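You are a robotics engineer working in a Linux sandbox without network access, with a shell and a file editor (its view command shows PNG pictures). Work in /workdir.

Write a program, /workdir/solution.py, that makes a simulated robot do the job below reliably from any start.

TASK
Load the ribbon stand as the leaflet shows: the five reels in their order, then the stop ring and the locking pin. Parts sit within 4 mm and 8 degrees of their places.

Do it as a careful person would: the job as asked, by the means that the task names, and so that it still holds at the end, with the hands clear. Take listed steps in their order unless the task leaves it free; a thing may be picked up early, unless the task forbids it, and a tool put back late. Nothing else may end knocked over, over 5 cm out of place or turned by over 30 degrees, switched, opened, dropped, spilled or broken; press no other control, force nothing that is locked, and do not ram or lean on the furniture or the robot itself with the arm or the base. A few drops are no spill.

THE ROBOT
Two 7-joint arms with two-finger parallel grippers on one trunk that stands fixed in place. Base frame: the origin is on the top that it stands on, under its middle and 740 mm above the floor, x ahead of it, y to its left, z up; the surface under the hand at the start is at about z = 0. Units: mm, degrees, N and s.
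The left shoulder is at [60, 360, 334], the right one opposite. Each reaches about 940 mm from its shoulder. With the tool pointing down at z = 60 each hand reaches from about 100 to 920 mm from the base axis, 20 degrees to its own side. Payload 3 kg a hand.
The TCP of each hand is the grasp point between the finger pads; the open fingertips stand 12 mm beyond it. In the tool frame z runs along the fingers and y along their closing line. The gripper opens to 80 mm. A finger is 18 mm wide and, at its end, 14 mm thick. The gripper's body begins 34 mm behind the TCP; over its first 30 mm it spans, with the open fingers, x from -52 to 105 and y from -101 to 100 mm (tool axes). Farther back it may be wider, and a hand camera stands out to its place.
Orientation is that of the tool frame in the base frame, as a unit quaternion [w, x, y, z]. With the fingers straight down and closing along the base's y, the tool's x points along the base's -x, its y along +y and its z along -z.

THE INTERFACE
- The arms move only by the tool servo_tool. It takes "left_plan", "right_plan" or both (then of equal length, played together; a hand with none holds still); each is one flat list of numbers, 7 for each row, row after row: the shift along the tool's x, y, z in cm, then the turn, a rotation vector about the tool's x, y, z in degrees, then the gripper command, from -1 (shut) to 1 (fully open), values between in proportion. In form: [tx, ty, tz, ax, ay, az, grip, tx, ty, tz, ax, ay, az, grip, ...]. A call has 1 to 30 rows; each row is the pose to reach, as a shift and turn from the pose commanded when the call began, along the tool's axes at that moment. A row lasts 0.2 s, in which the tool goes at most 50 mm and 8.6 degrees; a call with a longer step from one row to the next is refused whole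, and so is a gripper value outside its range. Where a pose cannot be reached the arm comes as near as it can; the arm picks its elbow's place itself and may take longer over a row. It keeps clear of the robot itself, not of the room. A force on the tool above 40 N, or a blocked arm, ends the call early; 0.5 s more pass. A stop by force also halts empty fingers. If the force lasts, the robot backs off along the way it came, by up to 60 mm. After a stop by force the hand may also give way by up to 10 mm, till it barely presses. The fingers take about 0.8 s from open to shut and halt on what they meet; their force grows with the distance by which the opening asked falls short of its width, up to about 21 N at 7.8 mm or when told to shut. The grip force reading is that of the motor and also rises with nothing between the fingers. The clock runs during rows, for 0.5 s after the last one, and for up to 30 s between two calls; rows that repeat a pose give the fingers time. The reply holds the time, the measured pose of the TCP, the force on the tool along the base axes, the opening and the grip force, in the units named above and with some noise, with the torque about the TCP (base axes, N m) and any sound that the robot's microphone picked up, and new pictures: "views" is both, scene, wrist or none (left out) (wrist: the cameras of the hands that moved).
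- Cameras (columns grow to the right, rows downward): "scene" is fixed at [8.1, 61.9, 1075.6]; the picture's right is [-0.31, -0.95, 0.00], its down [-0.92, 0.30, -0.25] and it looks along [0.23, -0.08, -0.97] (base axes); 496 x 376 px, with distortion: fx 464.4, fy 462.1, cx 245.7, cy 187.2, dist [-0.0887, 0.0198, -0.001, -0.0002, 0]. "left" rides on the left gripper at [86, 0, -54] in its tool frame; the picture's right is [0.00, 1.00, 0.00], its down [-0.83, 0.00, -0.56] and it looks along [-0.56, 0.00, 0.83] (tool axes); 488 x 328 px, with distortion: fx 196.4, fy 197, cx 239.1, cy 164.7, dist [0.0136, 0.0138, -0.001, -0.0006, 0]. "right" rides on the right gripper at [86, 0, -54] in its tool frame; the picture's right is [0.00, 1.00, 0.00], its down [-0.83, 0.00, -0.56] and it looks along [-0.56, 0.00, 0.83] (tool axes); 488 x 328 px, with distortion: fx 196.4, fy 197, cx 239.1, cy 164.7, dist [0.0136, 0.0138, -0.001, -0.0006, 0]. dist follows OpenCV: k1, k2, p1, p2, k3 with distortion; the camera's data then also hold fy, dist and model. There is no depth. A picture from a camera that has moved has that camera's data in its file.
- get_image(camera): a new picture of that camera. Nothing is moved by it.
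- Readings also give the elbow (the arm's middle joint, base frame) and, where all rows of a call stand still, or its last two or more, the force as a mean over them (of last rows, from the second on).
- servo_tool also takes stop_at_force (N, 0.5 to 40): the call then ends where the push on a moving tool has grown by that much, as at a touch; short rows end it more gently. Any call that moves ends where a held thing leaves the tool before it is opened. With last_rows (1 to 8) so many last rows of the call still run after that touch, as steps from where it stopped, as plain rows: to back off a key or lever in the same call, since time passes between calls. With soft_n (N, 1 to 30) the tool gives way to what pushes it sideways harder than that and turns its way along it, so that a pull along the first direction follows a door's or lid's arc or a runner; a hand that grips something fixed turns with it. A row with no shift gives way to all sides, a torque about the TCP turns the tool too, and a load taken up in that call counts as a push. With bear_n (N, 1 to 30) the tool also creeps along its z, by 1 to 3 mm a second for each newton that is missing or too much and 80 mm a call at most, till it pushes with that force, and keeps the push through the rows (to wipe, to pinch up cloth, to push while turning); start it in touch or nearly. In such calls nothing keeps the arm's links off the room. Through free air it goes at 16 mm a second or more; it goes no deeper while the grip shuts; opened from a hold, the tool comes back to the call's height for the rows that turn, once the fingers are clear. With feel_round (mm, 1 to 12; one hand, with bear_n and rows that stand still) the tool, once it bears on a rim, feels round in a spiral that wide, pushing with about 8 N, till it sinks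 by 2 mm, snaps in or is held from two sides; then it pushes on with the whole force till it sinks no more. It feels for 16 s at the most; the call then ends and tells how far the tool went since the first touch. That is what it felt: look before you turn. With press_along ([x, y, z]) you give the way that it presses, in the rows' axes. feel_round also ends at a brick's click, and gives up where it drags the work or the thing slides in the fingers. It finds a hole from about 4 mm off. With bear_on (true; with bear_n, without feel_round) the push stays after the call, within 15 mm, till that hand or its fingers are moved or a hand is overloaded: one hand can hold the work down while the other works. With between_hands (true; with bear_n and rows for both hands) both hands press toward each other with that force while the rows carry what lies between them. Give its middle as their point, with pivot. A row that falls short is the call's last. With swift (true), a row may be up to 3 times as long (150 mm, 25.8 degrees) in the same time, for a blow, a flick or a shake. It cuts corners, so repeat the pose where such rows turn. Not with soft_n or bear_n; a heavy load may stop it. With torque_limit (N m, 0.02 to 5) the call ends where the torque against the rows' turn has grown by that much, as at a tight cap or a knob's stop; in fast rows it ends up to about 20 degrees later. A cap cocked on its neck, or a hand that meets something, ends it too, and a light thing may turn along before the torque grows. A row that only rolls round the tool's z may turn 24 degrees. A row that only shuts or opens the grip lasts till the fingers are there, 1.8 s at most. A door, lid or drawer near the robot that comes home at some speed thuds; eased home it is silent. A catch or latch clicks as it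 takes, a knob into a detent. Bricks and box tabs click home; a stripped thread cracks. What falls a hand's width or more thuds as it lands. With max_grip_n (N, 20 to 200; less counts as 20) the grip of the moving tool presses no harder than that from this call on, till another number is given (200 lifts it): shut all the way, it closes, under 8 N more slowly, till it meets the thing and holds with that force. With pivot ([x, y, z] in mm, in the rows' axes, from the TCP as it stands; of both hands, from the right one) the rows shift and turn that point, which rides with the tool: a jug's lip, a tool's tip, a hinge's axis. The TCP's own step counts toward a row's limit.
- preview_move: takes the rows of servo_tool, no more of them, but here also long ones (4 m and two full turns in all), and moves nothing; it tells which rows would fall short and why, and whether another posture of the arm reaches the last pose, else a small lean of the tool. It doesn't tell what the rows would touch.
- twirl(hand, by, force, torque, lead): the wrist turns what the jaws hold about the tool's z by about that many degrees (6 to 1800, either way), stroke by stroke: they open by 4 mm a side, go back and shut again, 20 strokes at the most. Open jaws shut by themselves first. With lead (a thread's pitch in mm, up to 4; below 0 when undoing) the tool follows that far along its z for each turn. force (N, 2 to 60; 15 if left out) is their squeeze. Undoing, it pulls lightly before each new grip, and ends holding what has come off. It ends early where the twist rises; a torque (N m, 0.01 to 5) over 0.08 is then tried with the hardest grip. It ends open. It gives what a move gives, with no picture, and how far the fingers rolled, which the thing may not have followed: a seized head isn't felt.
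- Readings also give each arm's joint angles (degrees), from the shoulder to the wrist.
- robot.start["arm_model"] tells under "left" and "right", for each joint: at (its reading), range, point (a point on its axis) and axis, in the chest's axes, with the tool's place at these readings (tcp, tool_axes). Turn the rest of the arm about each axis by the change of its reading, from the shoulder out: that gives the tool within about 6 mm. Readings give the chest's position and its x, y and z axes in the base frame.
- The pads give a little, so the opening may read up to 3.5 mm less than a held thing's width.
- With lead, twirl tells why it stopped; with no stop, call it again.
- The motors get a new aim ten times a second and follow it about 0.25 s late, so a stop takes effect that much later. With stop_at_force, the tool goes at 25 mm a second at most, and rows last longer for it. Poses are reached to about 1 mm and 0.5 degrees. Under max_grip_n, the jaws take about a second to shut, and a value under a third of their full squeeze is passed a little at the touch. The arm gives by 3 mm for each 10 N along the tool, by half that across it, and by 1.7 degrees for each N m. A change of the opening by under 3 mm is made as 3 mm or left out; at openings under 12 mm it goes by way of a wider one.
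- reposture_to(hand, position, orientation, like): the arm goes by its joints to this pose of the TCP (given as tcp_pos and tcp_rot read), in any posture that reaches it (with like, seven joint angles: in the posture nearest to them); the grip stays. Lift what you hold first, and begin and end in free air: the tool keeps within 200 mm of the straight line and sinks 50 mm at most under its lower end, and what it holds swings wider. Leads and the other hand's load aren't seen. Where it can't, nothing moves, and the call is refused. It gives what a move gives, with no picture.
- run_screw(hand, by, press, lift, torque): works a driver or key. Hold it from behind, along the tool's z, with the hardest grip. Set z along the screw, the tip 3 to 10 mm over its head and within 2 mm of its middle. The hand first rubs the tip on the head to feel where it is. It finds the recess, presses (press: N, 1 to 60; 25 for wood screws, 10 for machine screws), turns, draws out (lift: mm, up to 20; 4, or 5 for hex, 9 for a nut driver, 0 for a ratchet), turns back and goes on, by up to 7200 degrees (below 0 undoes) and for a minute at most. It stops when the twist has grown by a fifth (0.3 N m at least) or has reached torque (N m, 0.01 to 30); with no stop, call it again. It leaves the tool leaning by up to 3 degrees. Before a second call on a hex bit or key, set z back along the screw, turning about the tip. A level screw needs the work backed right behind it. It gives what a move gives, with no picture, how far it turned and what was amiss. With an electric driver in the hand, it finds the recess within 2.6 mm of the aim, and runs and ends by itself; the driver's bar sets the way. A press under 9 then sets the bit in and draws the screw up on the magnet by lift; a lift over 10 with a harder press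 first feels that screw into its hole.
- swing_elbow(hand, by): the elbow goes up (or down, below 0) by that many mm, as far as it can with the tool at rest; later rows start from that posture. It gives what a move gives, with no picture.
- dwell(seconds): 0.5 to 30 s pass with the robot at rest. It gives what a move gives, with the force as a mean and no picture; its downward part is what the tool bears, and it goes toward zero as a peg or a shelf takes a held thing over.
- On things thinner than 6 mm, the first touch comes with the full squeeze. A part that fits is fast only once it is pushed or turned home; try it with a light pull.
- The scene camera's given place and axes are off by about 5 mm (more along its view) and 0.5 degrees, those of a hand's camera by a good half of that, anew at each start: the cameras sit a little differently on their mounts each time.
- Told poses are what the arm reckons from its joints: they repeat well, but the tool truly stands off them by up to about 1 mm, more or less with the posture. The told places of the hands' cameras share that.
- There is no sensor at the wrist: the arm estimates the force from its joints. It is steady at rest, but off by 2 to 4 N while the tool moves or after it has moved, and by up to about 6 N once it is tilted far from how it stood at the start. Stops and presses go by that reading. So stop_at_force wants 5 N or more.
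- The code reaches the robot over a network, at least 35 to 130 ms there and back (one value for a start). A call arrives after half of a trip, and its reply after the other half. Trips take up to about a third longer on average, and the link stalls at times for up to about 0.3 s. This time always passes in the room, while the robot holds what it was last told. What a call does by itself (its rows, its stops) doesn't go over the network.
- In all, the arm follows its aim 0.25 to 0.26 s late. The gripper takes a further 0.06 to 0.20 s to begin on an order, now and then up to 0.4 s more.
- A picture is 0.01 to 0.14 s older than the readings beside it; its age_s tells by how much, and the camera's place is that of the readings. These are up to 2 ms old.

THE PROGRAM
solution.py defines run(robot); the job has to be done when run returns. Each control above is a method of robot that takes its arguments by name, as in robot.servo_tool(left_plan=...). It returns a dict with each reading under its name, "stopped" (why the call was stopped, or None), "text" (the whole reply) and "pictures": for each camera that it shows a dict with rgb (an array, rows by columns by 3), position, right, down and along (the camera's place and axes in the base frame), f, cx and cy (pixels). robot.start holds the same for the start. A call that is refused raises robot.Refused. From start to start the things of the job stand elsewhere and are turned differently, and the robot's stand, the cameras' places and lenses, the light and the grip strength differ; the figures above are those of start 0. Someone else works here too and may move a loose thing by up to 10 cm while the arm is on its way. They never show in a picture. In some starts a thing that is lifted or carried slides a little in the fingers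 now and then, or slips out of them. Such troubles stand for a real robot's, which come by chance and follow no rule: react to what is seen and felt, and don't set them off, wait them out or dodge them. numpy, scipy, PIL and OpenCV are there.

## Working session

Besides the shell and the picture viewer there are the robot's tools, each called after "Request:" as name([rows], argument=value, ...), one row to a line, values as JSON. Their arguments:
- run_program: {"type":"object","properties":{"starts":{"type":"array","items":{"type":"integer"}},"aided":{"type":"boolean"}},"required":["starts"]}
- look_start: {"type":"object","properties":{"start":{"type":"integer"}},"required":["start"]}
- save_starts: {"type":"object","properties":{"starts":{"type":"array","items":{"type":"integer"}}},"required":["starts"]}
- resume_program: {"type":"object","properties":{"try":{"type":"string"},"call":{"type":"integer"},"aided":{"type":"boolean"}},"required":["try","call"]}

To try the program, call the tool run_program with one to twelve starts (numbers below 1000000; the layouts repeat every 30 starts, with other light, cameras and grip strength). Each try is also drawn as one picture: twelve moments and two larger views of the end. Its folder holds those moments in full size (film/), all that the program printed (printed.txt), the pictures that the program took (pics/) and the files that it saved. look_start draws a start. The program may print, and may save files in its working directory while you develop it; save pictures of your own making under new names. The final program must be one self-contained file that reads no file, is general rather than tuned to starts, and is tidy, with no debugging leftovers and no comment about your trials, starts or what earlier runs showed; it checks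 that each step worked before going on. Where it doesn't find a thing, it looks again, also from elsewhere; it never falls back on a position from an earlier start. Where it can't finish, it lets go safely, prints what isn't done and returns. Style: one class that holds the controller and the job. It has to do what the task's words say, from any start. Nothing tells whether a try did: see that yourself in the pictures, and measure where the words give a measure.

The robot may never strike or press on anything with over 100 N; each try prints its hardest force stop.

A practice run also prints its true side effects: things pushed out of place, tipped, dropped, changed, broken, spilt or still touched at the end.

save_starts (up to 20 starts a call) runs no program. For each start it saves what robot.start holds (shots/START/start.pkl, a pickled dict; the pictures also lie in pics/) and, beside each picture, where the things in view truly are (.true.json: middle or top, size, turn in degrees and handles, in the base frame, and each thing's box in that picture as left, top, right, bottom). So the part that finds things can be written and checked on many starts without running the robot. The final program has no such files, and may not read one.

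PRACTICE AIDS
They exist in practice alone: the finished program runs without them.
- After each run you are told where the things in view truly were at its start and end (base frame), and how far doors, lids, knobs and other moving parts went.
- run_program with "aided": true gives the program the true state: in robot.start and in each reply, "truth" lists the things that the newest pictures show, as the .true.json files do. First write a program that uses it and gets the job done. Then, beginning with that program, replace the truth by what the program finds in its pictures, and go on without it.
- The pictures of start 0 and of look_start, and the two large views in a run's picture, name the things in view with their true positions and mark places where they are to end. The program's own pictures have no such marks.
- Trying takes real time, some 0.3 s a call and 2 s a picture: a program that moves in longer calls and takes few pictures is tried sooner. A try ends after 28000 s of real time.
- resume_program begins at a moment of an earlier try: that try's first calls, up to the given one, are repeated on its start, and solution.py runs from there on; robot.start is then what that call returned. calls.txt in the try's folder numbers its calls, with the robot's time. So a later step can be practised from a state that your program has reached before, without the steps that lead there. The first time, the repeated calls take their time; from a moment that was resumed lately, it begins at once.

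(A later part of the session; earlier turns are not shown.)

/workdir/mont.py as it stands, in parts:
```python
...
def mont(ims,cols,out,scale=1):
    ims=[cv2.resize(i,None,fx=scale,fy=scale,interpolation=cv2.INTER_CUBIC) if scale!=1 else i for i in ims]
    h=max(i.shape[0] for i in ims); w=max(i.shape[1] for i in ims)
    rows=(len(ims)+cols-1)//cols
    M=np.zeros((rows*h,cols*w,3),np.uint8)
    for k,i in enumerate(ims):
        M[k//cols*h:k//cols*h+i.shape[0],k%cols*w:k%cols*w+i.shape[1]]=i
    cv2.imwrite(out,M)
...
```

```bash
cd /workdir; cat g0.py; cat mont.py ortho.py
```

```text
import cv2, numpy as np
from types import SimpleNamespace as Record
from scipy.spatial.transform import Rotation
from scipy.optimize import least_squares
def shift(x=0.0,y=0.0,z=0.0):
    T=np.eye(4); T[:3,3]=x,y,z; return T
def turn(axis,deg):
    T=np.eye(4); T[:3,:3]=Rotation.from_euler(axis,deg,degrees=True).as_matrix(); return T
def nudge(v):
    T=shift(*v[:3]); T[:3,:3]=Rotation.from_rotvec(v[3:6],degrees=True).as_matrix(); return T
def carry(T,P): return P@T[:3,:3].T+T[:3,3]
inv=np.linalg.inv
def circle(n=48):
    a=np.arange(n)*2*np.pi/n; return np.c_[np.cos(a),np.sin(a)]
def oblong(w,h,nw=12,nh=3):
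    c=np.array([[w,-h],[w,h],[-w,h],[-w,-h],[w,-h]])/2
    return np.concatenate([np.linspace(c[k],c[k+1],n,endpoint=False) for k,n in enumerate((nh,nw,nh,nw))])
def loft(section,profile,T=np.eye(4),bend=None):
    # profile rows: x, scale, material of the band that follows, subdivisions
    pts=[];mat=[]
    for a,b in zip(profile,profile[1:]):
        pts+=list(np.linspace(a[:2],b[:2],a[3],endpoint=False)); mat+=[a[2]]*a[3]
    pts=np.array(pts+[profile[-1][:2]])
    V=np.concatenate([np.broadcast_to(pts[:,None,:1],(len(pts),len(section),1)),pts[:,None,1:]*section],-1)
    V=carry(T,V)
    if bend: V=bend(V)
    W=np.roll(V,-1,1)
    N=np.cross(W[:-1]-V[1:],W[1:]-V[:-1])/2
    C=(V[:-1]+V[1:]+W[:-1]+W[1:])/4
    idx=np.arange(C.shape[0]*C.shape[1]).reshape(C.shape[:2])
    ends=np.concatenate([np.stack([V[1:-1],W[1:-1]],2).reshape(-1,2,3),np.stack([W[:-1],W[1:]],2).reshape(-1,2,3)])
    pair=np.concatenate([np.stack([idx[:-1],idx[1:]],2).reshape(-1,2),np.stack([idx,np.roll(idx,-1,1)],2).reshape(-1,2)])
    return Record(C=C.reshape(-1,3),N=N.reshape(-1,3),mat=np.repeat(mat,len(section)),ends=ends,pair=pair)
def join(ms,blocks):
    off=np.cumsum([0]+[len(m.C) for m in ms])
    r=Record(**{k:np.concatenate([getattr(m,k) for m in ms]) for k in ('C','N','mat','ends')},pair=np.concatenate([m.pair+o for m,o in zip(ms,off)]),blocks=blocks)
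    return r
def block(lo,hi,rnd=False):
    lo,hi=np.array(lo,float),np.array(hi,float); return (shift(*(lo+hi)/2),(hi-lo)/2,rnd)
def sdf(blocks,P):
    out=np.full(P.shape[:-1],1e9)
    for T,h,rnd in blocks:
        q=np.abs((P-T[:3,3])@T[:3,:3])
        d=np.stack([q[...,0]-h[0],np.hypot(q[...,1],q[...,2])-h[1]],-1) if rnd else q-h
        out=np.minimum(out,np.linalg.norm(np.maximum(d,0),axis=-1)+np.minimum(d.max(-1),0))
    return out
def mkview(p):
    T=np.eye(4); T[:3,:3]=Rotation.from_matrix(np.array([p['right'],p['down'],p['along']]).T).as_matrix(); T[:3,3]=p['position']
    return Record(T=T,f=np.array([p['f'],p['fy']]),c=np.array([p['cx'],p['cy']]),dist=p['dist'],rgb=p['rgb'],img=cv2.GaussianBlur(p['rgb'].astype(np.float32),(0,0),0.6))
def lens(v,q):
    z=np.maximum(q[...,2],1); x,y=q[...,0]/z,q[...,1]/z; k1,k2,p1,p2,k3=v.dist; r=np.minimum(x*x+y*y,4); g=1+k1*r+k2*r*r
    return v.c+v.f*np.stack([x*g+2*p1*x*y+p2*(r+2*x*x),y*g+p1*(r+2*y*y)+2*p2*x*y],-1)
def sample(img,uv):
    uv=uv.astype(np.float32); return cv2.remap(img,uv[...,0],uv[...,1],cv2.INTER_CUBIC,borderMode=cv2.BORDER_REPLICATE)
def contour(v,M,shape,others=(),skip=()):
    # M: object -> camera
    eye=inv(M)[:3,3]
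    front=np.einsum('ij,ij->i',shape.N,eye-shape.C)>0
    f=front[shape.pair]; m=shape.mat[shape.pair]
    sel=np.nonzero((f[:,0]!=f[:,1])|(f[:,0]&f[:,1]&(m[:,0]!=m[:,1])))[0]
    inner=np.where(f[sel,0],shape.pair[sel,0],shape.pair[sel,1])
    ok=~np.isin(shape.mat[inner],skip)|(f[sel,0]&f[sel,1]); sel,inner=sel[ok],inner[ok]
    P=shape.ends[sel].mean(1)
    uv=lens(v,carry(M,P)); e=lens(v,carry(M,shape.ends[sel])); t=e[:,1]-e[:,0]; ln=np.linalg.norm(t,axis=1); t/=ln[:,None]+1e-9
    n=np.c_[-t[:,1],t[:,0]]
    H,W=v.img.shape[:2]
    ok=(uv[:,0]>5)&(uv[:,1]>5)&(uv[:,0]<W-6)&(uv[:,1]<H-6)&(carry(M,P)[:,2]>15)&(ln>.2)
    d=eye-P; L=np.linalg.norm(d,axis=1,keepdims=True)
    R=P[:,None]+(d/L)[:,None]*np.minimum(np.r_[1:30:1.5,30:200:3.][None,:,None],L[:,None]-5)
    ok&=sdf(shape.blocks,R).min(1)>-0.4
    if others: ok&=sdf(others,carry(M,R)).min(1)>0
    return sel[ok],uv[ok],n[ok],ln[ok]
def edges(v,uv,n,reach):
    s=np.arange(-reach-1.5,reach+1.51,.25); t=np.c_[n[:,1],-n[:,0]]
    prof=np.mean([sample(v.img,uv[:,None]+n[:,None]*s[:,None]+t[:,None]*k) for k in (-1,0,1)],0)
    g=np.linalg.norm(prof[:,4:]-prof[:,:-4],axis=2); s=s[2:-2]
    peak=np.zeros_like(g); peak[:,4:-4]=g[:,4:-4]*((g[:,4:-4]>=g[:,3:-5])&(g[:,4:-4]>=g[:,5:-3]))
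    k=(peak*np.exp(-.5*(s/reach)**2)).argmax(1); i=np.arange(len(k)); st=peak[i,k]; k=np.clip(k,2,len(s)-3)
    a,b,c=g[i,k-2],g[i,k],g[i,k+2]
    off=s[k]+.25*np.clip((a-c)/np.minimum(a-2*b+c,-1e-6),-2,2)
    return uv+n*off[:,None],st
def toolT(r,h):
    q=r[h+'_tcp_rot']; T=shift(*r[h+'_tcp_pos']); T[:3,:3]=Rotation.from_quat([*q[1:],q[0]]).as_matrix(); return T
def finger_blocks(w):
    B=[]
    for s in (1,-1):
        for (y0,y1,z0,z1,x) in ((-1,16,-14,13,10),(0,28,-40,-12,12)):
            y=sorted([s*(w/2+y0),s*(w/2+y1)]); B.append(block([-x,y[0],z0],[x,y[1],z1]))
    return B
def moved(T,blocks): return [(T@B,h,r) for B,h,r in blocks]
def draw(v,uv,meas=None,sc=2,im=None):
    if im is None: im=cv2.resize(v.rgb[:,:,::-1],None,fx=sc,fy=sc,interpolation=cv2.INTER_CUBIC)
    for p in uv: cv2.circle(im,tuple(np.round(((p+.5)*sc-.5)*16).astype(int)),16,(255,0,255),-1,cv2.LINE_AA,4)
    return im
def solve(res,x,sig,scale,its=4,h=1e-3):
    x=x.copy()
    for _ in range(its):
        r=res(x); J=np.stack([(res(x+h*e)-r)/h for e in np.eye(len(x))],1)
        w=1/(1+(r/scale)**2)/.3**2
        H=(J.T*w)@J+np.diag(1/sig**2)
        x-=np.linalg.solve(H,(J.T*w)@r+x/sig**2)
    return x,r,np.sqrt(np.diag(inv(H)))
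import sys,cv2,numpy as np
def mont(ims,cols,out,scale=1):
    ims=[cv2.resize(i,None,fx=scale,fy=scale,interpolation=cv2.INTER_CUBIC) if scale!=1 else i for i in ims]
    h=max(i.shape[0] for i in ims); w=max(i.shape[1] for i in ims)
    rows=(len(ims)+cols-1)//cols
    M=np.zeros((rows*h,cols*w,3),np.uint8)
    for k,i in enumerate(ims):
        M[k//cols*h:k//cols*h+i.shape[0],k%cols*w:k%cols*w+i.shape[1]]=i
    cv2.imwrite(out,M)
if __name__=='__main__':
    mont([cv2.imread(f) for f in sys.argv[4:]],int(sys.argv[2]),sys.argv[1],float(sys.argv[3]))
from g0 import *
import pickle,sys
from mont import mont
def ortho(pics,z=0,res=3.):
    xs=np.arange(900,-250,-res); ys=np.arange(800,-900,-res)
    P=np.stack([*np.meshgrid(xs,ys,indexing='ij'),np.full((len(xs),len(ys)),z)],-1)
    out=np.zeros(P.shape,np.uint8)
    for p in pics:
        v=mkview(p); q=carry(inv(v.T),P); uv=lens(v,q).astype(np.float32); H,W=v.rgb.shape[:2]
        ok=(q[...,2]>10)&(uv[...,0]>0)&(uv[...,1]>0)&(uv[...,0]<W-1)&(uv[...,1]<(H-1 if W==496 else 222))&((q[...,0]**2+q[...,1]**2)<3*q[...,2]**2)
        out[ok]=cv2.remap(v.rgb[:,:,::-1].copy(),uv[...,0],uv[...,1],cv2.INTER_LINEAR)[ok]
    for y in range(-800,801,100):
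        c=int((800-y)/res); out[::4,c]=(255,0,255) if y%500==0 else (0,0,0)
    for x in range(-200,901,100):
        c=int((900-x)/res); out[c,::4]=(255,0,255) if x%500==0 else (0,0,0)
    return out
if __name__=='__main__':
    ims=[]
    for s in (0,7,14,26,27,22,17,3,28):
        d=pickle.load(open(f'shots/{s}/start.pkl','rb'))['pictures']; o=ortho([d['scene'],d['left']]); cv2.putText(o,str(s),(5,25),0,.8,(0,0,255),2); ims.append(o)
    mont(ims,3,'v/a.png',1.15)
```

```bash
cd /workdir; cat m2.py m3.py; cat solution.py; ls shots/0 shots/0/pics start0/pics runs/*; cat shots/0/pics/*scene*.true.json | head -150
```

```text
from g0 import *
import pickle
from mont import mont
L=pickle.load(open('runs/004_start2/log.pkl','rb'))[:11]
G=dict(bh=11,bw=103.7,px0=-95,px1=-76.5,pw=42,ph=116.5,rz=95,rr=6.2,tip=79.3,ch=4,tr=3.7,hx=66,hr=2.7,bl=196)
def stand(g):
    g=Record(**g)
    base=loft(oblong(g.bw,g.bh,14,1),[(-g.bl/2,0,'black',1),(-g.bl/2,1,'black',24),(g.bl/2,1,'black',1),(g.bl/2,0)],shift(z=g.bh/2))
    post=loft(oblong(g.pw,g.ph-g.bh,8,16),[(g.px0,0,'wood',1),(g.px0,1,'wood',4),(g.px1,1,'wood',1),(g.px1,0)],shift(z=(g.ph+g.bh)/2))
    rod=loft(circle(),[(g.px1+3,g.rr,'wood',40),(g.tip-g.ch,g.rr,'wood',3),(g.tip,g.tr,'wood',1),(g.tip,0)],shift(z=g.rz))
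    def bend(V): V[...,2]=g.rz+np.sqrt(g.rr**2-V[...,1]**2); return V
    hole=loft(circle(24),[(0,g.hr+.5,'wood',1),(0,g.hr,'hole',1),(0,0)],shift(g.hx,0,g.rz)@turn('y',-90),bend)
    return join([base,post,rod,hole],[block([-98,-52,0],[98,52,g.bh]),block([g.px0,-g.pw/2,0],[g.px1,g.pw/2,g.ph]),block([g.px1,-g.rr,g.rz-g.rr],[g.tip-g.ch,g.rr,g.rz+g.rr],True)])
if __name__=='__main__':
  V=[mkview(l['pic']) for l in L]; keys=list(G)
  def un(x): return shift(332+x[0],-67+x[1],x[3])@turn('z',28+x[2]),nudge(x[4:10]),dict(zip(keys,np.array(list(G.values()))+x[10:10+len(keys)])),x[10+len(keys):].reshape(-1,6)
  x=np.zeros(10+len(keys)+6*len(V))
  sig=np.r_[2,2,1,.3,[2]*3,[.3]*3,[3]*(len(keys)-1),.05,([.15]*3+[.03]*3)*len(V)]
  for reach in (4,3,2,1.5,1.5):
    T,C,g,D=un(x); S=stand(g); obs=[]
    for v,l,d in zip(V,L,D):
        M=inv(v.T@C@nudge(d))@T
        sel,uv,n,ln=contour(v,M,S,moved(inv(v.T@C)@toolT(l['last'],'right'),finger_blocks(80)))
        m,st=edges(v,uv,n,reach); obs.append((sel,m,n,np.minimum(st/30,1)*(st>8),uv))
    def res(x):
        T,C,g,D=un(x); S=stand(g); P=S.ends.mean(1)
        return np.concatenate([o[3]*np.einsum('ij,ij->i',lens(v,carry(inv(v.T@C@nudge(d))@T,P[o[0]]))-o[1],o[2]) for v,o,d in zip(V,obs,D)])
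    x,rf,sd=solve(res,x,sig,max(.3,reach/5),3)
    print(reach,np.median(np.abs(rf)).round(3),x[:10].round(2),{k:round(float(a),2) for k,a in un(x)[2].items()})
  print(sd[:24].round(2))
  mont([draw(V[i],obs[i][4]) for i in (4,7,9,10)],2,'v/a.png')
from g0 import *
import pickle
from mont import mont
L1=pickle.load(open('runs/004_start2/log.pkl','rb')); L2=pickle.load(open('runs/005_start25/log.pkl','rb'))
def reel(g):
    g=Record(**g); a=g.w/2
    return join([loft(circle(),[(a,g.bore,'c',1),(-a,g.bore,'white',1),(-a,g.hub,'c',3),(-a,g.lab,'white',1),(-a,g.R,'white',1),(-a+g.fl,g.R,'white',1),(-a+g.fl,g.rib,'c',6),(a-g.fl,g.rib,'white',1),(a-g.fl,g.R,'white',1),(a,g.R,'white',1),(a,g.lab,'c',3),(a,g.hub,'white',1),(a,g.bore,'c',1),(a-.01,g.bore)])],[block([-a,-27,-27],[a,27,27],True)])
def pin(g):
    g=Record(**g)
    dome=[(-g.h/2-g.dh*np.cos(a),g.R*np.sin(a),'c',1) for a in np.linspace(0,np.pi/2,7)[:-1]]
    return join([loft(circle(),dome+[(-g.h/2,g.R,'c',6),(g.h/2,g.R,'c',1),(g.h/2,g.sr,'g',10),(g.s,g.sr,'g',1),(g.s+g.ch,g.tr,'g',4),(g.t,g.tr,'g',1),(g.t,0)])],[block([-g.h/2,-10,-10],[g.h/2,10,10],True)])
def ring(g):
    g=Record(**g); a=g.w/2
    return join([loft(circle(),[(a,g.bore,'d',1),(-a,g.bore,'c',3),(-a,g.R,'c',4),(a,g.R,'c',3),(a,g.bore,'d',1),(a-.01,g.bore)])],[block([-a,-18,-18],[a,18,18],True)])
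def run(fn,G,sg,items,out,C0=np.zeros(6),sigC=[2]*3+[.3]*3):
    keys=list(G); n=len(keys); V=[mkview(l['pic']) for l,_,_ in items]; ng=max(i[2] for i in items)+1
    x=np.zeros(6+n+6*ng); sig=np.r_[sigC,sg,[3,3,3,.01,3,3]*ng]
    def un(x): return nudge(C0+x[:6]),dict(zip(keys,np.array(list(G.values()))+x[6:6+n])),x[6+n:].reshape(-1,6)
    for reach in (6,4,3,2,1.5,1.5):
        C,g,D=un(x); S=fn(g); obs=[]
        for v,(l,T,k) in zip(V,items):
            M=inv(v.T@C)@T@nudge(D[k])
            sel,uv,nn,ln=contour(v,M,S,moved(inv(v.T@C)@toolT(l['last'],l['cam']),finger_blocks(l['last'][l['cam']+'_gripper_width'])))
            m,st=edges(v,uv,nn,reach); obs.append((sel,m,nn,np.minimum(st/30,1)*(st>8),uv))
        def res(x):
            C,g,D=un(x); P=fn(g).ends.mean(1)
            return np.concatenate([o[3]*np.einsum('ij,ij->i',lens(v,carry(inv(v.T@C)@T@nudge(D[k]),P[o[0]]))-o[1],o[2]) for v,o,(l,T,k) in zip(V,obs,items)])
        x,r,sd=solve(res,x,sig,max(.3,reach/5),3)
    print(np.median(abs(r)).round(2),x[:6].round(2),{k:round(float(a),2) for k,a in un(x)[1].items()},un(x)[2].round(2))
    for v,o in zip(V,obs):
        c=o[4].mean(0).astype(int); im=draw(v,o[4],sc=4); out.append(im[max(0,c[1]-60)*4:,max(0,c[0]-60)*4:][:480,:480])
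out=[]
T=shift(345,-258,39)@turn('z',-177+90)
run(reel,dict(w=26,bore=6.8,hub=12,lab=24,R=28,fl=1.5,rib=27),[.3,2,2,2,.1,1,1],[(L1[i],T,0) for i in (11,12,13,14)],out)
T=shift(218,121,30)@turn('z',174+90)
run(ring,dict(w=12,bore=6.8,R=18),[.3,2,.1],[(L1[i],T,0) for i in (18,19,20)],out)
def P(c,yaw): return shift(*c)@turn('z',yaw+90)@shift(-11)
run(pin,dict(h=14,dh=5,R=10,sr=2.7,s=28,ch=.5,tr=1.6,t=34),[2,2,.1,1,3,1,1,3],[(L2[i],P((611,372,10),-27),0) for i in (3,4,5)]+[(L2[i],P((615,370,10),-27),1) for i in (7,8)],out)
mont(out,4,'v/a.png')
import cv2, numpy as np
from types import SimpleNamespace as Record
from scipy.spatial.transform import Rotation
from scipy.optimize import least_squares
def shift(x=0.0,y=0.0,z=0.0):
    T=np.eye(4); T[:3,3]=x,y,z; return T
def turn(axis,deg):
    T=np.eye(4); T[:3,:3]=Rotation.from_euler(axis,deg,degrees=True).as_matrix(); return T
def nudge(v):
    T=shift(*v[:3]); T[:3,:3]=Rotation.from_rotvec(v[3:6],degrees=True).as_matrix(); return T
def carry(T,P): return P@T[:3,:3].T+T[:3,3]
inv=np.linalg.inv
def circle(n=48):
    a=np.arange(n)*2*np.pi/n; return np.c_[np.cos(a),np.sin(a)]
def oblong(w,h,nw=12,nh=3):
    c=np.array([[w,-h],[w,h],[-w,h],[-w,-h],[w,-h]])/2
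    return np.concatenate([np.linspace(c[k],c[k+1],n,endpoint=False) for k,n in enumerate((nh,nw,nh,nw))])
def loft(section,profile,T=np.eye(4),bend=None):
    # profile rows: x, scale, material of the band that follows, subdivisions
    pts=[];mat=[]
    for a,b in zip(profile,profile[1:]):
        pts+=list(np.linspace(a[:2],b[:2],a[3],endpoint=False)); mat+=[a[2]]*a[3]
    pts=np.array(pts+[profile[-1][:2]])
    V=np.concatenate([np.broadcast_to(pts[:,None,:1],(len(pts),len(section),1)),pts[:,None,1:]*section],-1)
    V=carry(T,V)
    if bend: V=bend(V)
    W=np.roll(V,-1,1)
    N=np.cross(W[:-1]-V[1:],W[1:]-V[:-1])/2
    C=(V[:-1]+V[1:]+W[:-1]+W[1:])/4
    idx=np.arange(C.shape[0]*C.shape[1]).reshape(C.shape[:2])
    ends=np.concatenate([np.stack([V[1:-1],W[1:-1]],2).reshape(-1,2,3),np.stack([W[:-1],W[1:]],2).reshape(-1,2,3)])
    pair=np.concatenate([np.stack([idx[:-1],idx[1:]],2).reshape(-1,2),np.stack([idx,np.roll(idx,-1,1)],2).reshape(-1,2)])
    return Record(C=C.reshape(-1,3),N=N.reshape(-1,3),mat=np.repeat(mat,len(section)),ends=ends,pair=pair)
def join(ms,blocks):
    off=np.cumsum([0]+[len(m.C) for m in ms])
    r=Record(**{k:np.concatenate([getattr(m,k) for m in ms]) for k in ('C','N','mat','ends')},pair=np.concatenate([m.pair+o for m,o in zip(ms,off)]),blocks=blocks)
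    return r
def block(lo,hi,rnd=False):
    lo,hi=np.array(lo,float),np.array(hi,float); return (shift(*(lo+hi)/2),(hi-lo)/2,rnd)
def sdf(blocks,P):
    out=np.full(P.shape[:-1],1e9)
    for T,h,rnd in blocks:
        q=np.abs((P-T[:3,3])@T[:3,:3])
        d=np.stack([q[...,0]-h[0],np.hypot(q[...,1],q[...,2])-h[1]],-1) if rnd else q-h
        out=np.minimum(out,np.linalg.norm(np.maximum(d,0),axis=-1)+np.minimum(d.max(-1),0))
    return out
def mkview(p):
    T=np.eye(4); T[:3,:3]=Rotation.from_matrix(np.array([p['right'],p['down'],p['along']]).T).as_matrix(); T[:3,3]=p['position']
    return Record(T=T,f=np.array([p['f'],p['fy']]),c=np.array([p['cx'],p['cy']]),dist=p['dist'],rgb=p['rgb'],img=cv2.GaussianBlur(p['rgb'].astype(np.float32),(0,0),0.6))
def lens(v,q):
    z=np.maximum(q[...,2],1); x,y=q[...,0]/z,q[...,1]/z; k1,k2,p1,p2,k3=v.dist; r=np.minimum(x*x+y*y,4); g=1+k1*r+k2*r*r
    return v.c+v.f*np.stack([x*g+2*p1*x*y+p2*(r+2*x*x),y*g+p1*(r+2*y*y)+2*p2*x*y],-1)
def sample(img,uv):
    uv=uv.astype(np.float32); return cv2.remap(img,uv[...,0],uv[...,1],cv2.INTER_CUBIC,borderMode=cv2.BORDER_REPLICATE)
def contour(v,M,shape,others=(),skip=()):
    # M: object -> camera
    eye=inv(M)[:3,3]
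    front=np.einsum('ij,ij->i',shape.N,eye-shape.C)>0
    f=front[shape.pair]; m=shape.mat[shape.pair]
    sel=np.nonzero((f[:,0]!=f[:,1])|(f[:,0]&f[:,1]&(m[:,0]!=m[:,1])))[0]
    inner=np.where(f[sel,0],shape.pair[sel,0],shape.pair[sel,1])
    ok=~np.isin(shape.mat[inner],skip)|(f[sel,0]&f[sel,1]); sel,inner=sel[ok],inner[ok]
    P=shape.ends[sel].mean(1)
    uv=lens(v,carry(M,P)); e=lens(v,carry(M,shape.ends[sel])); t=e[:,1]-e[:,0]; ln=np.linalg.norm(t,axis=1); t/=ln[:,None]+1e-9
    n=np.c_[-t[:,1],t[:,0]]
    H,W=v.img.shape[:2]
    ok=(uv[:,0]>5)&(uv[:,1]>5)&(uv[:,0]<W-6)&(uv[:,1]<H-6)&(carry(M,P)[:,2]>15)&(ln>.2)
    d=eye-P; L=np.linalg.norm(d,axis=1,keepdims=True)
    R=P[:,None]+(d/L)[:,None]*np.minimum(np.r_[1:30:1.5,30:200:3.][None,:,None],L[:,None]-5)
    ok&=sdf(shape.blocks,R).min(1)>-0.4
    if others: ok&=sdf(others,carry(M,R)).min(1)>0
    return sel[ok],uv[ok],n[ok],ln[ok]
def edges(v,uv,n,reach):
    s=np.arange(-reach-1.5,reach+1.51,.25); t=np.c_[n[:,1],-n[:,0]]
    prof=np.mean([sample(v.img,uv[:,None]+n[:,None]*s[:,None]+t[:,None]*k) for k in (-1,0,1)],0)
    g=np.linalg.norm(prof[:,4:]-prof[:,:-4],axis=2); s=s[2:-2]
    peak=np.zeros_like(g); peak[:,4:-4]=g[:,4:-4]*((g[:,4:-4]>=g[:,3:-5])&(g[:,4:-4]>=g[:,5:-3]))
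    k=(peak*np.exp(-.5*(s/reach)**2)).argmax(1); i=np.arange(len(k)); st=peak[i,k]; k=np.clip(k,2,len(s)-3)
    a,b,c=g[i,k-2],g[i,k],g[i,k+2]
    off=s[k]+.25*np.clip((a-c)/np.minimum(a-2*b+c,-1e-6),-2,2)
    return uv+n*off[:,None],st
def toolT(r,h):
    q=r[h+'_tcp_rot']; T=shift(*r[h+'_tcp_pos']); T[:3,:3]=Rotation.from_quat([*q[1:],q[0]]).as_matrix(); return T
def finger_blocks(w):
    B=[]
    for s in (1,-1):
        for (y0,y1,z0,z1,x) in ((-1,16,-14,13,10),(0,28,-40,-12,12)):
            y=sorted([s*(w/2+y0),s*(w/2+y1)]); B.append(block([-x,y[0],z0],[x,y[1],z1]))
    return B
def moved(T,blocks): return [(T@B,h,r) for B,h,r in blocks]
def draw(v,uv,meas=None,sc=2,im=None):
    if im is None: im=cv2.resize(v.rgb[:,:,::-1],None,fx=sc,fy=sc,interpolation=cv2.INTER_CUBIC)
    for p in uv: cv2.circle(im,tuple(np.round(((p+.5)*sc-.5)*16).astype(int)),16,(255,0,255),-1,cv2.LINE_AA,4)
    return im
def solve(res,x,sig,scale,its=4,h=1e-3):
    x=x.copy()
    for _ in range(its):
        r=res(x); J=np.stack([(res(x+h*e)-r)/h for e in np.eye(len(x))],1)
        w=1/(1+(r/scale)**2)/.3**2
        H=(J.T*w)@J+np.diag(1/sig**2)
        x-=np.linalg.solve(H,(J.T*w)@r+x/sig**2)
    return x,r,np.sqrt(np.diag(inv(H)))
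def mkarm(model,chest):
    m=Record(at=np.array(model['at']),axis=np.array(model['axis']),point=np.array(model['point'])+chest,range=np.array(model['range']))
    m.axis/=np.linalg.norm(m.axis,axis=1,keepdims=True)
    m.tool=shift(*(np.array(model['tcp'])+chest)); m.tool[:3,:3]=Rotation.from_matrix(np.array(model['tool_axes']).T).as_matrix()
    K=np.zeros((7,4,4))
    for i,(a,p) in enumerate(zip(m.axis,m.point)):
        K[i,:3,:3]=np.cross(np.eye(3),a); K[i,:3,3]=-np.cross(a,p)
    m.K=K; m.K2=K@K
    return m
def links(m,q):
    a=np.radians(q-m.at)[...,None,None]
    E=np.eye(4)+np.sin(a)*m.K+(1-np.cos(a))*m.K2
    for i in range(1,7): E[...,i,:,:]=E[...,i-1,:,:]@E[...,i,:,:]
    return E
def fk(m,q): return links(m,q)[...,6,:,:]@m.tool
def jac(m,q):
    E=links(m,q); T=E[...,6,:,:]@m.tool
    ax=np.einsum('...ijk,ik->...ij',E[...,:3,:3],m.axis); pt=np.einsum('...ijk,ik->...ij',E[...,:3,:3],m.point)+E[...,:3,3]
    return T,np.concatenate([np.cross(ax,T[...,None,:3,3]-pt)/300,ax],-1).swapaxes(-1,-2)
def perr(T,G):
    return np.concatenate([(G[...,:3,3]-T[...,:3,3])/300,Rotation.from_matrix((G[...,:3,:3]@T[...,:3,:3].swapaxes(-1,-2)).reshape(-1,3,3)).as_rotvec().reshape(T.shape[:-2]+(3,))],-1)
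def track(m,q,G,its=3):
    for _ in range(its):
        T,J=jac(m,q); e=perr(T,G)
        q=np.clip(q+np.degrees((J.swapaxes(-1,-2)@np.linalg.solve(J@J.swapaxes(-1,-2)+1e-4*np.eye(6),e[...,None]))[...,0]),*m.range.T)
    return q
import numpy as np, pickle, os, time
from scipy.spatial.transform import Rotation as Rot
def down(yaw, tilt=0.0):
    """tool x at azimuth yaw; tilt>0 leans fingers toward tool -x"""
    c,s=np.cos(np.radians(yaw)),np.sin(np.radians(yaw))
    R=np.array([[c,s,0],[s,-c,0],[0,0,-1.0]])
    return R@Rot.from_euler('y',-tilt,degrees=True).as_matrix()
class B:
    def __init__(s,robot):
        s.r=robot; s.last=robot.start; s.grip={'left':1.0,'right':1.0}; s.n=0; s.log=[]
        s.truth={}
        s.note(robot.start)
    def note(s,rep):
        for t in (rep.get('truth') or {}).get('things',[]) if isinstance(rep.get('truth'),dict) else (rep.get('truth') or []):
            s.truth[t['name']]=t
    def pose(s,h):
        q=s.last[h+'_tcp_rot']
        return np.array(s.last[h+'_tcp_pos'],float),Rot.from_quat([q[1],q[2],q[3],q[0]]).as_matrix()
    def go(s,h,p=None,R=None,grip=None,step=40,astep=8,hold=0,**kw):
        p0,R0=s.pose(h)
        p=p0 if p is None else np.array(p,float); R=R0 if R is None else R
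        if grip is not None: s.grip[h]=grip
        d=R0.T@(p-p0); w=Rot.from_matrix(R0.T@R).as_rotvec(degrees=True)
        n=max(1,int(np.ceil(np.linalg.norm(d)/step)),int(np.ceil(np.linalg.norm(w)/astep)))
        m=min(n,30-hold)
        rows=[[*(d*k/n/10),*(w*k/n),s.grip[h]] for k in range(1,m+1)]
        rows+=[rows[-1]]*hold
        s.last=s.r.servo_tool(**{h+'_plan':[float(x) for r in rows for x in r]},**kw)
        s.note(s.last)
        if m<n and not s.last['stopped']: return s.go(h,p,R,grip,step,astep,hold,**kw)
        p1,R1=s.pose(h)
        print(h,'t',s.last['time'],'err',(p1-p).round(2),Rot.from_matrix(R1@R.T).as_rotvec(degrees=True).round(2),'F',s.last[h+'_ft_force'],'w',s.last[h+'_gripper_width'],s.last['stopped'])
        return s.last
    def shot(s,h,tag=''):
        rep=s.r.get_image(camera=h); s.note(rep)
        s.log.append(dict(tag=tag,cam=h,pic=rep['pictures'][h],rep={k:v for k,v in rep.items() if k!='pictures'},last={k:v for k,v in s.last.items() if k!='pictures'}))
        return rep
    def save(s):
        pickle.dump(s.log,open('log.pkl','wb'))
def run(robot):
    b=B(robot); h='right'
    m=mkarm(robot.start['arm_model'][h],np.array([0,0,334.]))
    out=[]
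    for q in ([45,-10,10,150,0,40,-60],[46,-10,10,150,0,40,-58],[46,10,10,155,0,15,-58],[-15,10,10,155,0,15,-180],[-15,20,30,145,-20,35,-150],[60,-10,0,120,0,70,100]):
        T=fk(m,np.array(q,float)); qq=Rotation.from_matrix(T[:3,:3]).as_quat(); t=b.last['time']; q0=b.last['right_joint angles']
        try: b.last=robot.reposture_to(hand=h,position=T[:3,3].tolist(),orientation=[qq[3],*qq[:3]],like=q)
        except robot.Refused as e: print('refused',e); continue
        print(T[:3,3].round(1),b.last['right_tcp_pos'],q,b.last['right_joint angles'],round(b.last['time']-t,1),b.last['stopped'])
        out.append((t,b.last['time'],q0,b.last['right_joint angles']))
    print(b.last['text'])
    pickle.dump((out,robot.start),open('o.pkl','wb'))
    b.go(h,[400,-100,250],down(0,30)); b.shot(h); b.save()
runs/003_start1:
pics

runs/004_start2:
calls.txt
film
film.png
log.pkl
pics
printed.txt
solution.py

runs/005_start25:
calls.txt
film
film.png
log.pkl
pics
printed.txt
solution.py

runs/006_start0:
J.pkl
calls.txt
film
film.png
log.pkl
pics
printed.txt
solution.py

runs/007_start1:
calls.txt
film
film.png
log.pkl
o.pkl
pics
printed.txt
solution.py

shots/0:
pics
start.pkl

shots/0/pics:
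000_left.json
000_left.png
000_left.true.json
000_right.json
000_right.png
000_right.true.json
000_scene.json
000_scene.png
000_scene.true.json

start0/pics:
000_left.json
000_left.png
000_right.json
000_right.png
000_scene.json
000_scene.png
{"time_s": 0.0, "things": [{"name": "ribbon stand", "centre": [373.0, -66.0, 59.0], "size": [196.0, 104.0, 118.0], "yaw": 35.0, "tilt": 0, "foot_top_z": [0.0, 118.0], "box": [203, 108, 292, 185]}, {"name": "red ribbon reel", "centre": [445.0, -362.0, 39.0], "size": [56.0, 56.0, 26.0], "yaw": -180.0, "tilt": 90, "foot_top_z": [11.0, 67.0], "box": [342, 67, 361, 92]}, {"name": "gold ribbon reel", "centre": [335.0, 110.0, 39.0], "size": [56.0, 56.0, 20.0], "yaw": 180.0, "tilt": 90, "foot_top_z": [11.0, 67.0], "box": [174, 165, 190, 191]}, {"name": "green ribbon reel", "centre": [359.0, -273.0, 39.0], "size": [56.0, 56.0, 26.0], "yaw": -180.0, "tilt": 90, "foot_top_z": [11.0, 67.0], "box": [321, 108, 341, 133]}, {"name": "pink ribbon reel", "centre": [425.0, 200.0, 39.0], "size": [56.0, 56.0, 20.0], "yaw": 180.0, "tilt": 90, "foot_top_z": [11.0, 67.0], "box": [126, 143, 143, 168]}, {"name": "blue ribbon reel", "centre": [275.0, -364.0, 39.0], "size": [56.0, 56.0, 26.0], "yaw": -180.0, "tilt": 90, "foot_top_z": [11.0, 67.0], "box": [368, 127, 390, 153]}, {"name": "stop ring", "centre": [250.0, 110.0, 30.0], "size": [36.0, 36.0, 12.0], "yaw": 180.0, "tilt": 90, "foot_top_z": [12.0, 48.0], "box": [188, 205, 198, 221]}, {"name": "locking pin", "centre": [447.0, 275.0, 10.0], "size": [20.0, 20.0, 46.0], "yaw": -90.0, "tilt": 90, "foot_top_z": [0.0, 20.0], "box": [102, 151, 112, 170]}, {"name": "stand leaflet", "centre": [615.0, -80.0, 133.0], "size": [420.0, 193.0, 265.0], "yaw": -90.0, "tilt": 0, "foot_top_z": [0.0, 265.0], "box": [111, -8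, 312, 118]}, {"name": "parts board", "centre": [359.0, -318.0, 8.0], "size": [210.0, 280.0, 16.0], "yaw": -90.0, "tilt": 0, "foot_top_z": [0.0, 16.0], "box": [286, 59, 407, 185]}, {"name": "parts board", "centre": [340.0, 160.0, 8.0], "size": [210.0, 280.0, 16.0], "yaw": -90.0, "tilt": 0, "foot_top_z": [0.0, 16.0], "box": [106, 121, 223, 256]}]}
```

View /workdir/start0/pics/000_scene.png

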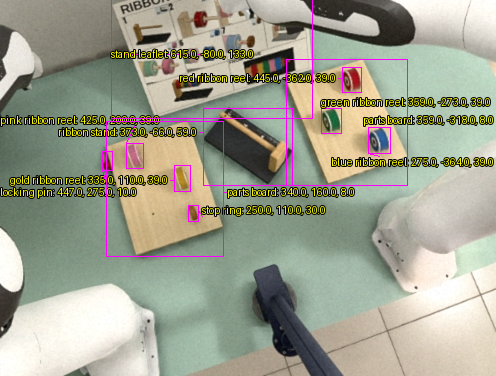

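```bash
cd /workdir; python3 -c "
import pickle,cv2
from mont import mont
L=pickle.load(open('runs/004_start2/log.pkl','rb'))
print([(i,l['tag'],l['cam']) for i,l in enumerate(L)])
mont([l['pic']['rgb'][:,:,::-1].copy() for l in L[:21:2]]+[L[15]['pic']['rgb'][:,:,::-1].copy()],4,'v/a.png')
L=pickle.load(open('runs/005_start25/log.pkl','rb'))
print([(i,l['tag'],l['cam']) for i,l in enumerate(L)])
mont([l['pic']['rgb'][:,:,::-1].copy() for l in L[:16]],4,'v/b.png')
import pprint
d=pickle.load(open('shots/0/start.pkl','rb')); pprint.pprint(d['arm_model'],width=200,compact=True)
"; cat ex1.py | head -60
```

```text
[(0, 'st', 'right'), (1, 'st', 'right'), (2, 'st', 'right'), (3, 'st', 'right'), (4, 'st', 'right'), (5, 'st', 'right'), (6, 'st', 'right'), (7, 'st', 'right'), (8, 'st', 'right'), (9, 'st', 'right'), (10, 'st', 'right'), (11, 'reel', 'right'), (12, 'reel', 'right'), (13, 'reel', 'right'), (14, 'reel', 'right'), (15, 'held', 'right'), (16, 'held', 'right'), (17, 'reel', 'right'), (18, 'stop ring', 'left'), (19, 'stop ring', 'left'), (20, 'stop ring', 'left'), (21, 'locking pin', 'left'), (22, 'locking pin', 'left'), (23, 'locking pin', 'left'), (24, 'locking pin', 'left')]
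[(0, 'pin', 'left'), (1, 'pin', 'left'), (2, 'pin', 'left'), (3, 'pin', 'left'), (4, 'pin', 'left'), (5, 'pin', 'left'), (6, 'pin', 'left'), (7, 'pin', 'left'), (8, 'pin', 'left'), (9, 'hand', 'right'), (10, 'hand', 'right'), (11, 'hand', 'right'), (12, 'held', 'right'), (13, 'held', 'right'), (14, 'held', 'right'), (15, 'held', 'right'), (16, 'held', 'right'), (17, 'held', 'right'), (18, 'held', 'right'), (19, 'held', 'right'), (20, 'st', 'right')]
{'left': {'at': [-3.54, -4.37, 0.37, 134.67, 0.04, 49.69, -3.19],
          'axis': [[0.0, 0.0, -1.0], [-0.0618, 0.9981, 0.0], [0.0761, 0.0047, -0.9971], [-0.0553, 0.9985, 0.0005], [-0.7615, -0.0425, 0.6468], [-0.0558, 0.9984, 0.0], [-0.0002, 0.0, 1.0]],
          'point': [[60.0, 360.0, 0.0], [60.0, 360.0, 0.0], [36.0, 358.5, 315.1], [118.1, 363.1, 321.4], [463.8, 382.3, 136.0], [463.8, 382.3, 136.0], [551.7, 387.2, 29.0]],
          'range': [[-164.0, 164.0], [-99.0, 99.0], [-164.0, 164.0], [6.0, 174.0], [-164.0, 164.0], [-33.0, 179.0], [-209.0, 119.0]],
          'slides': [False, False, False, False, False, False, False],
          'tcp': [551.7, 387.2, -71.0],
          'tool_axes': [[-1.0, -0.0001, -0.0002], [-0.0001, 1.0, 0.0], [0.0002, 0.0, -1.0]]},
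 'right': {'at': [18.22, -10.35, 5.73, 128.61, 1.16, 61.7, 23.31],
           'axis': [[0.0, 0.0, 1.0], [-0.3127, 0.9499, 0.0], [-0.1706, -0.0562, 0.9837], [-0.4044, 0.9144, -0.0179], [0.8086, 0.3483, -0.4743], [-0.3957, 0.9184, -0.0001], [-0.0001, -0.0002, -1.0]],
           'point': [[60.0, -360.0, 0.0], [60.0, -360.0, 0.0], [6.1, -377.7, 310.9], [80.2, -344.7, 325.6], [426.0, -193.9, 216.1], [426.0, -193.9, 216.1], [506.8, -159.1, 109.1]],
           'range': [[-164.0, 164.0], [-99.0, 99.0], [-164.0, 164.0], [6.0, 174.0], [-164.0, 164.0], [-33.0, 179.0], [-209.0, 119.0]],
           'slides': [False, False, False, False, False, False, False],
           'tcp': [506.8, -159.1, 9.1],
           'tool_axes': [[-1.0, 0.0, 0.0001], [0.0, 1.0, -0.0002], [-0.0001, -0.0002, -1.0]]}}
def run(robot):
    print(os.getcwd(), os.listdir('.'), [m for m in dir(robot) if not m.startswith('_')])
    b=B(robot)
    print(robot.start.get('truth'))
    st=b.truth['ribbon stand']; c=np.array(st['centre']); yaw=st['yaw']
    u=np.array([np.cos(np.radians(yaw)),np.sin(np.radians(yaw)),0])
    h='right'
    t0=time.time()
    b.go(h,[c[0],c[1],330])
    print(b.last['text'])
    b.go(h,[c[0],c[1],250],down(yaw+180)); r=b.shot(h,'st'); print(r.keys(), r['text'])
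    for z in (200,160):
        for k in (-40,40,100):
            p=c+u*k; b.go(h,[p[0],p[1],z]); b.shot(h,'st')
    p=c+u*110; b.go(h,[p[0],p[1],120]); b.shot(h,'st')
    b.go(h,[p[0],p[1],200])
    b.go(h,[c[0],c[1],200],down(yaw+90)); b.shot(h,'st')
    for k in (-50,60):
        p=c+u*k; b.go(h,[p[0],p[1],150]); b.shot(h,'st')
    b.go(h,[c[0],c[1],200])
    re=b.truth['green ribbon reel']; p=np.array(re['centre'])
    b.go(h,[p[0],p[1],200],down(re['yaw']-90)); b.shot(h,'reel')
    for z in (120,80,39):
        b.go(h,[p[0],p[1],z]); b.shot(h,'reel')
    b.go(h,grip=-1); b.shot(h,'held'); print(b.last['text'])
    b.go(h,[p[0],p[1],120]); b.shot(h,'held')
    b.go(h,[p[0],p[1],40]);b.go(h,grip=1);b.go(h,[p[0],p[1],200])
    b.go(h,R=down(re['yaw']));b.go(h,R=down(re['yaw']+90));b.go(h,[p[0],p[1],80]); b.shot(h,'reel');b.go(h,[p[0],p[1],250])
    h='left'
    for n in ('stop ring','locking pin'):
        re=b.truth[n]; p=np.array(re['centre'])
        b.go(h,[p[0],p[1],200],down(270)); b.shot(h,n)
        for z in (100,60):
            b.go(h,[p[0],p[1],z]); b.shot(h,n)
        if n=='locking pin':
            b.go(h,[p[0],p[1],41]);b.go(h,grip=-1);b.go(h,[p[0],p[1],100]);b.shot(h,n); print(b.last['text'])
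        b.go(h,[p[0],p[1],200])
    print('real',time.time()-t0)
    b.save()
```

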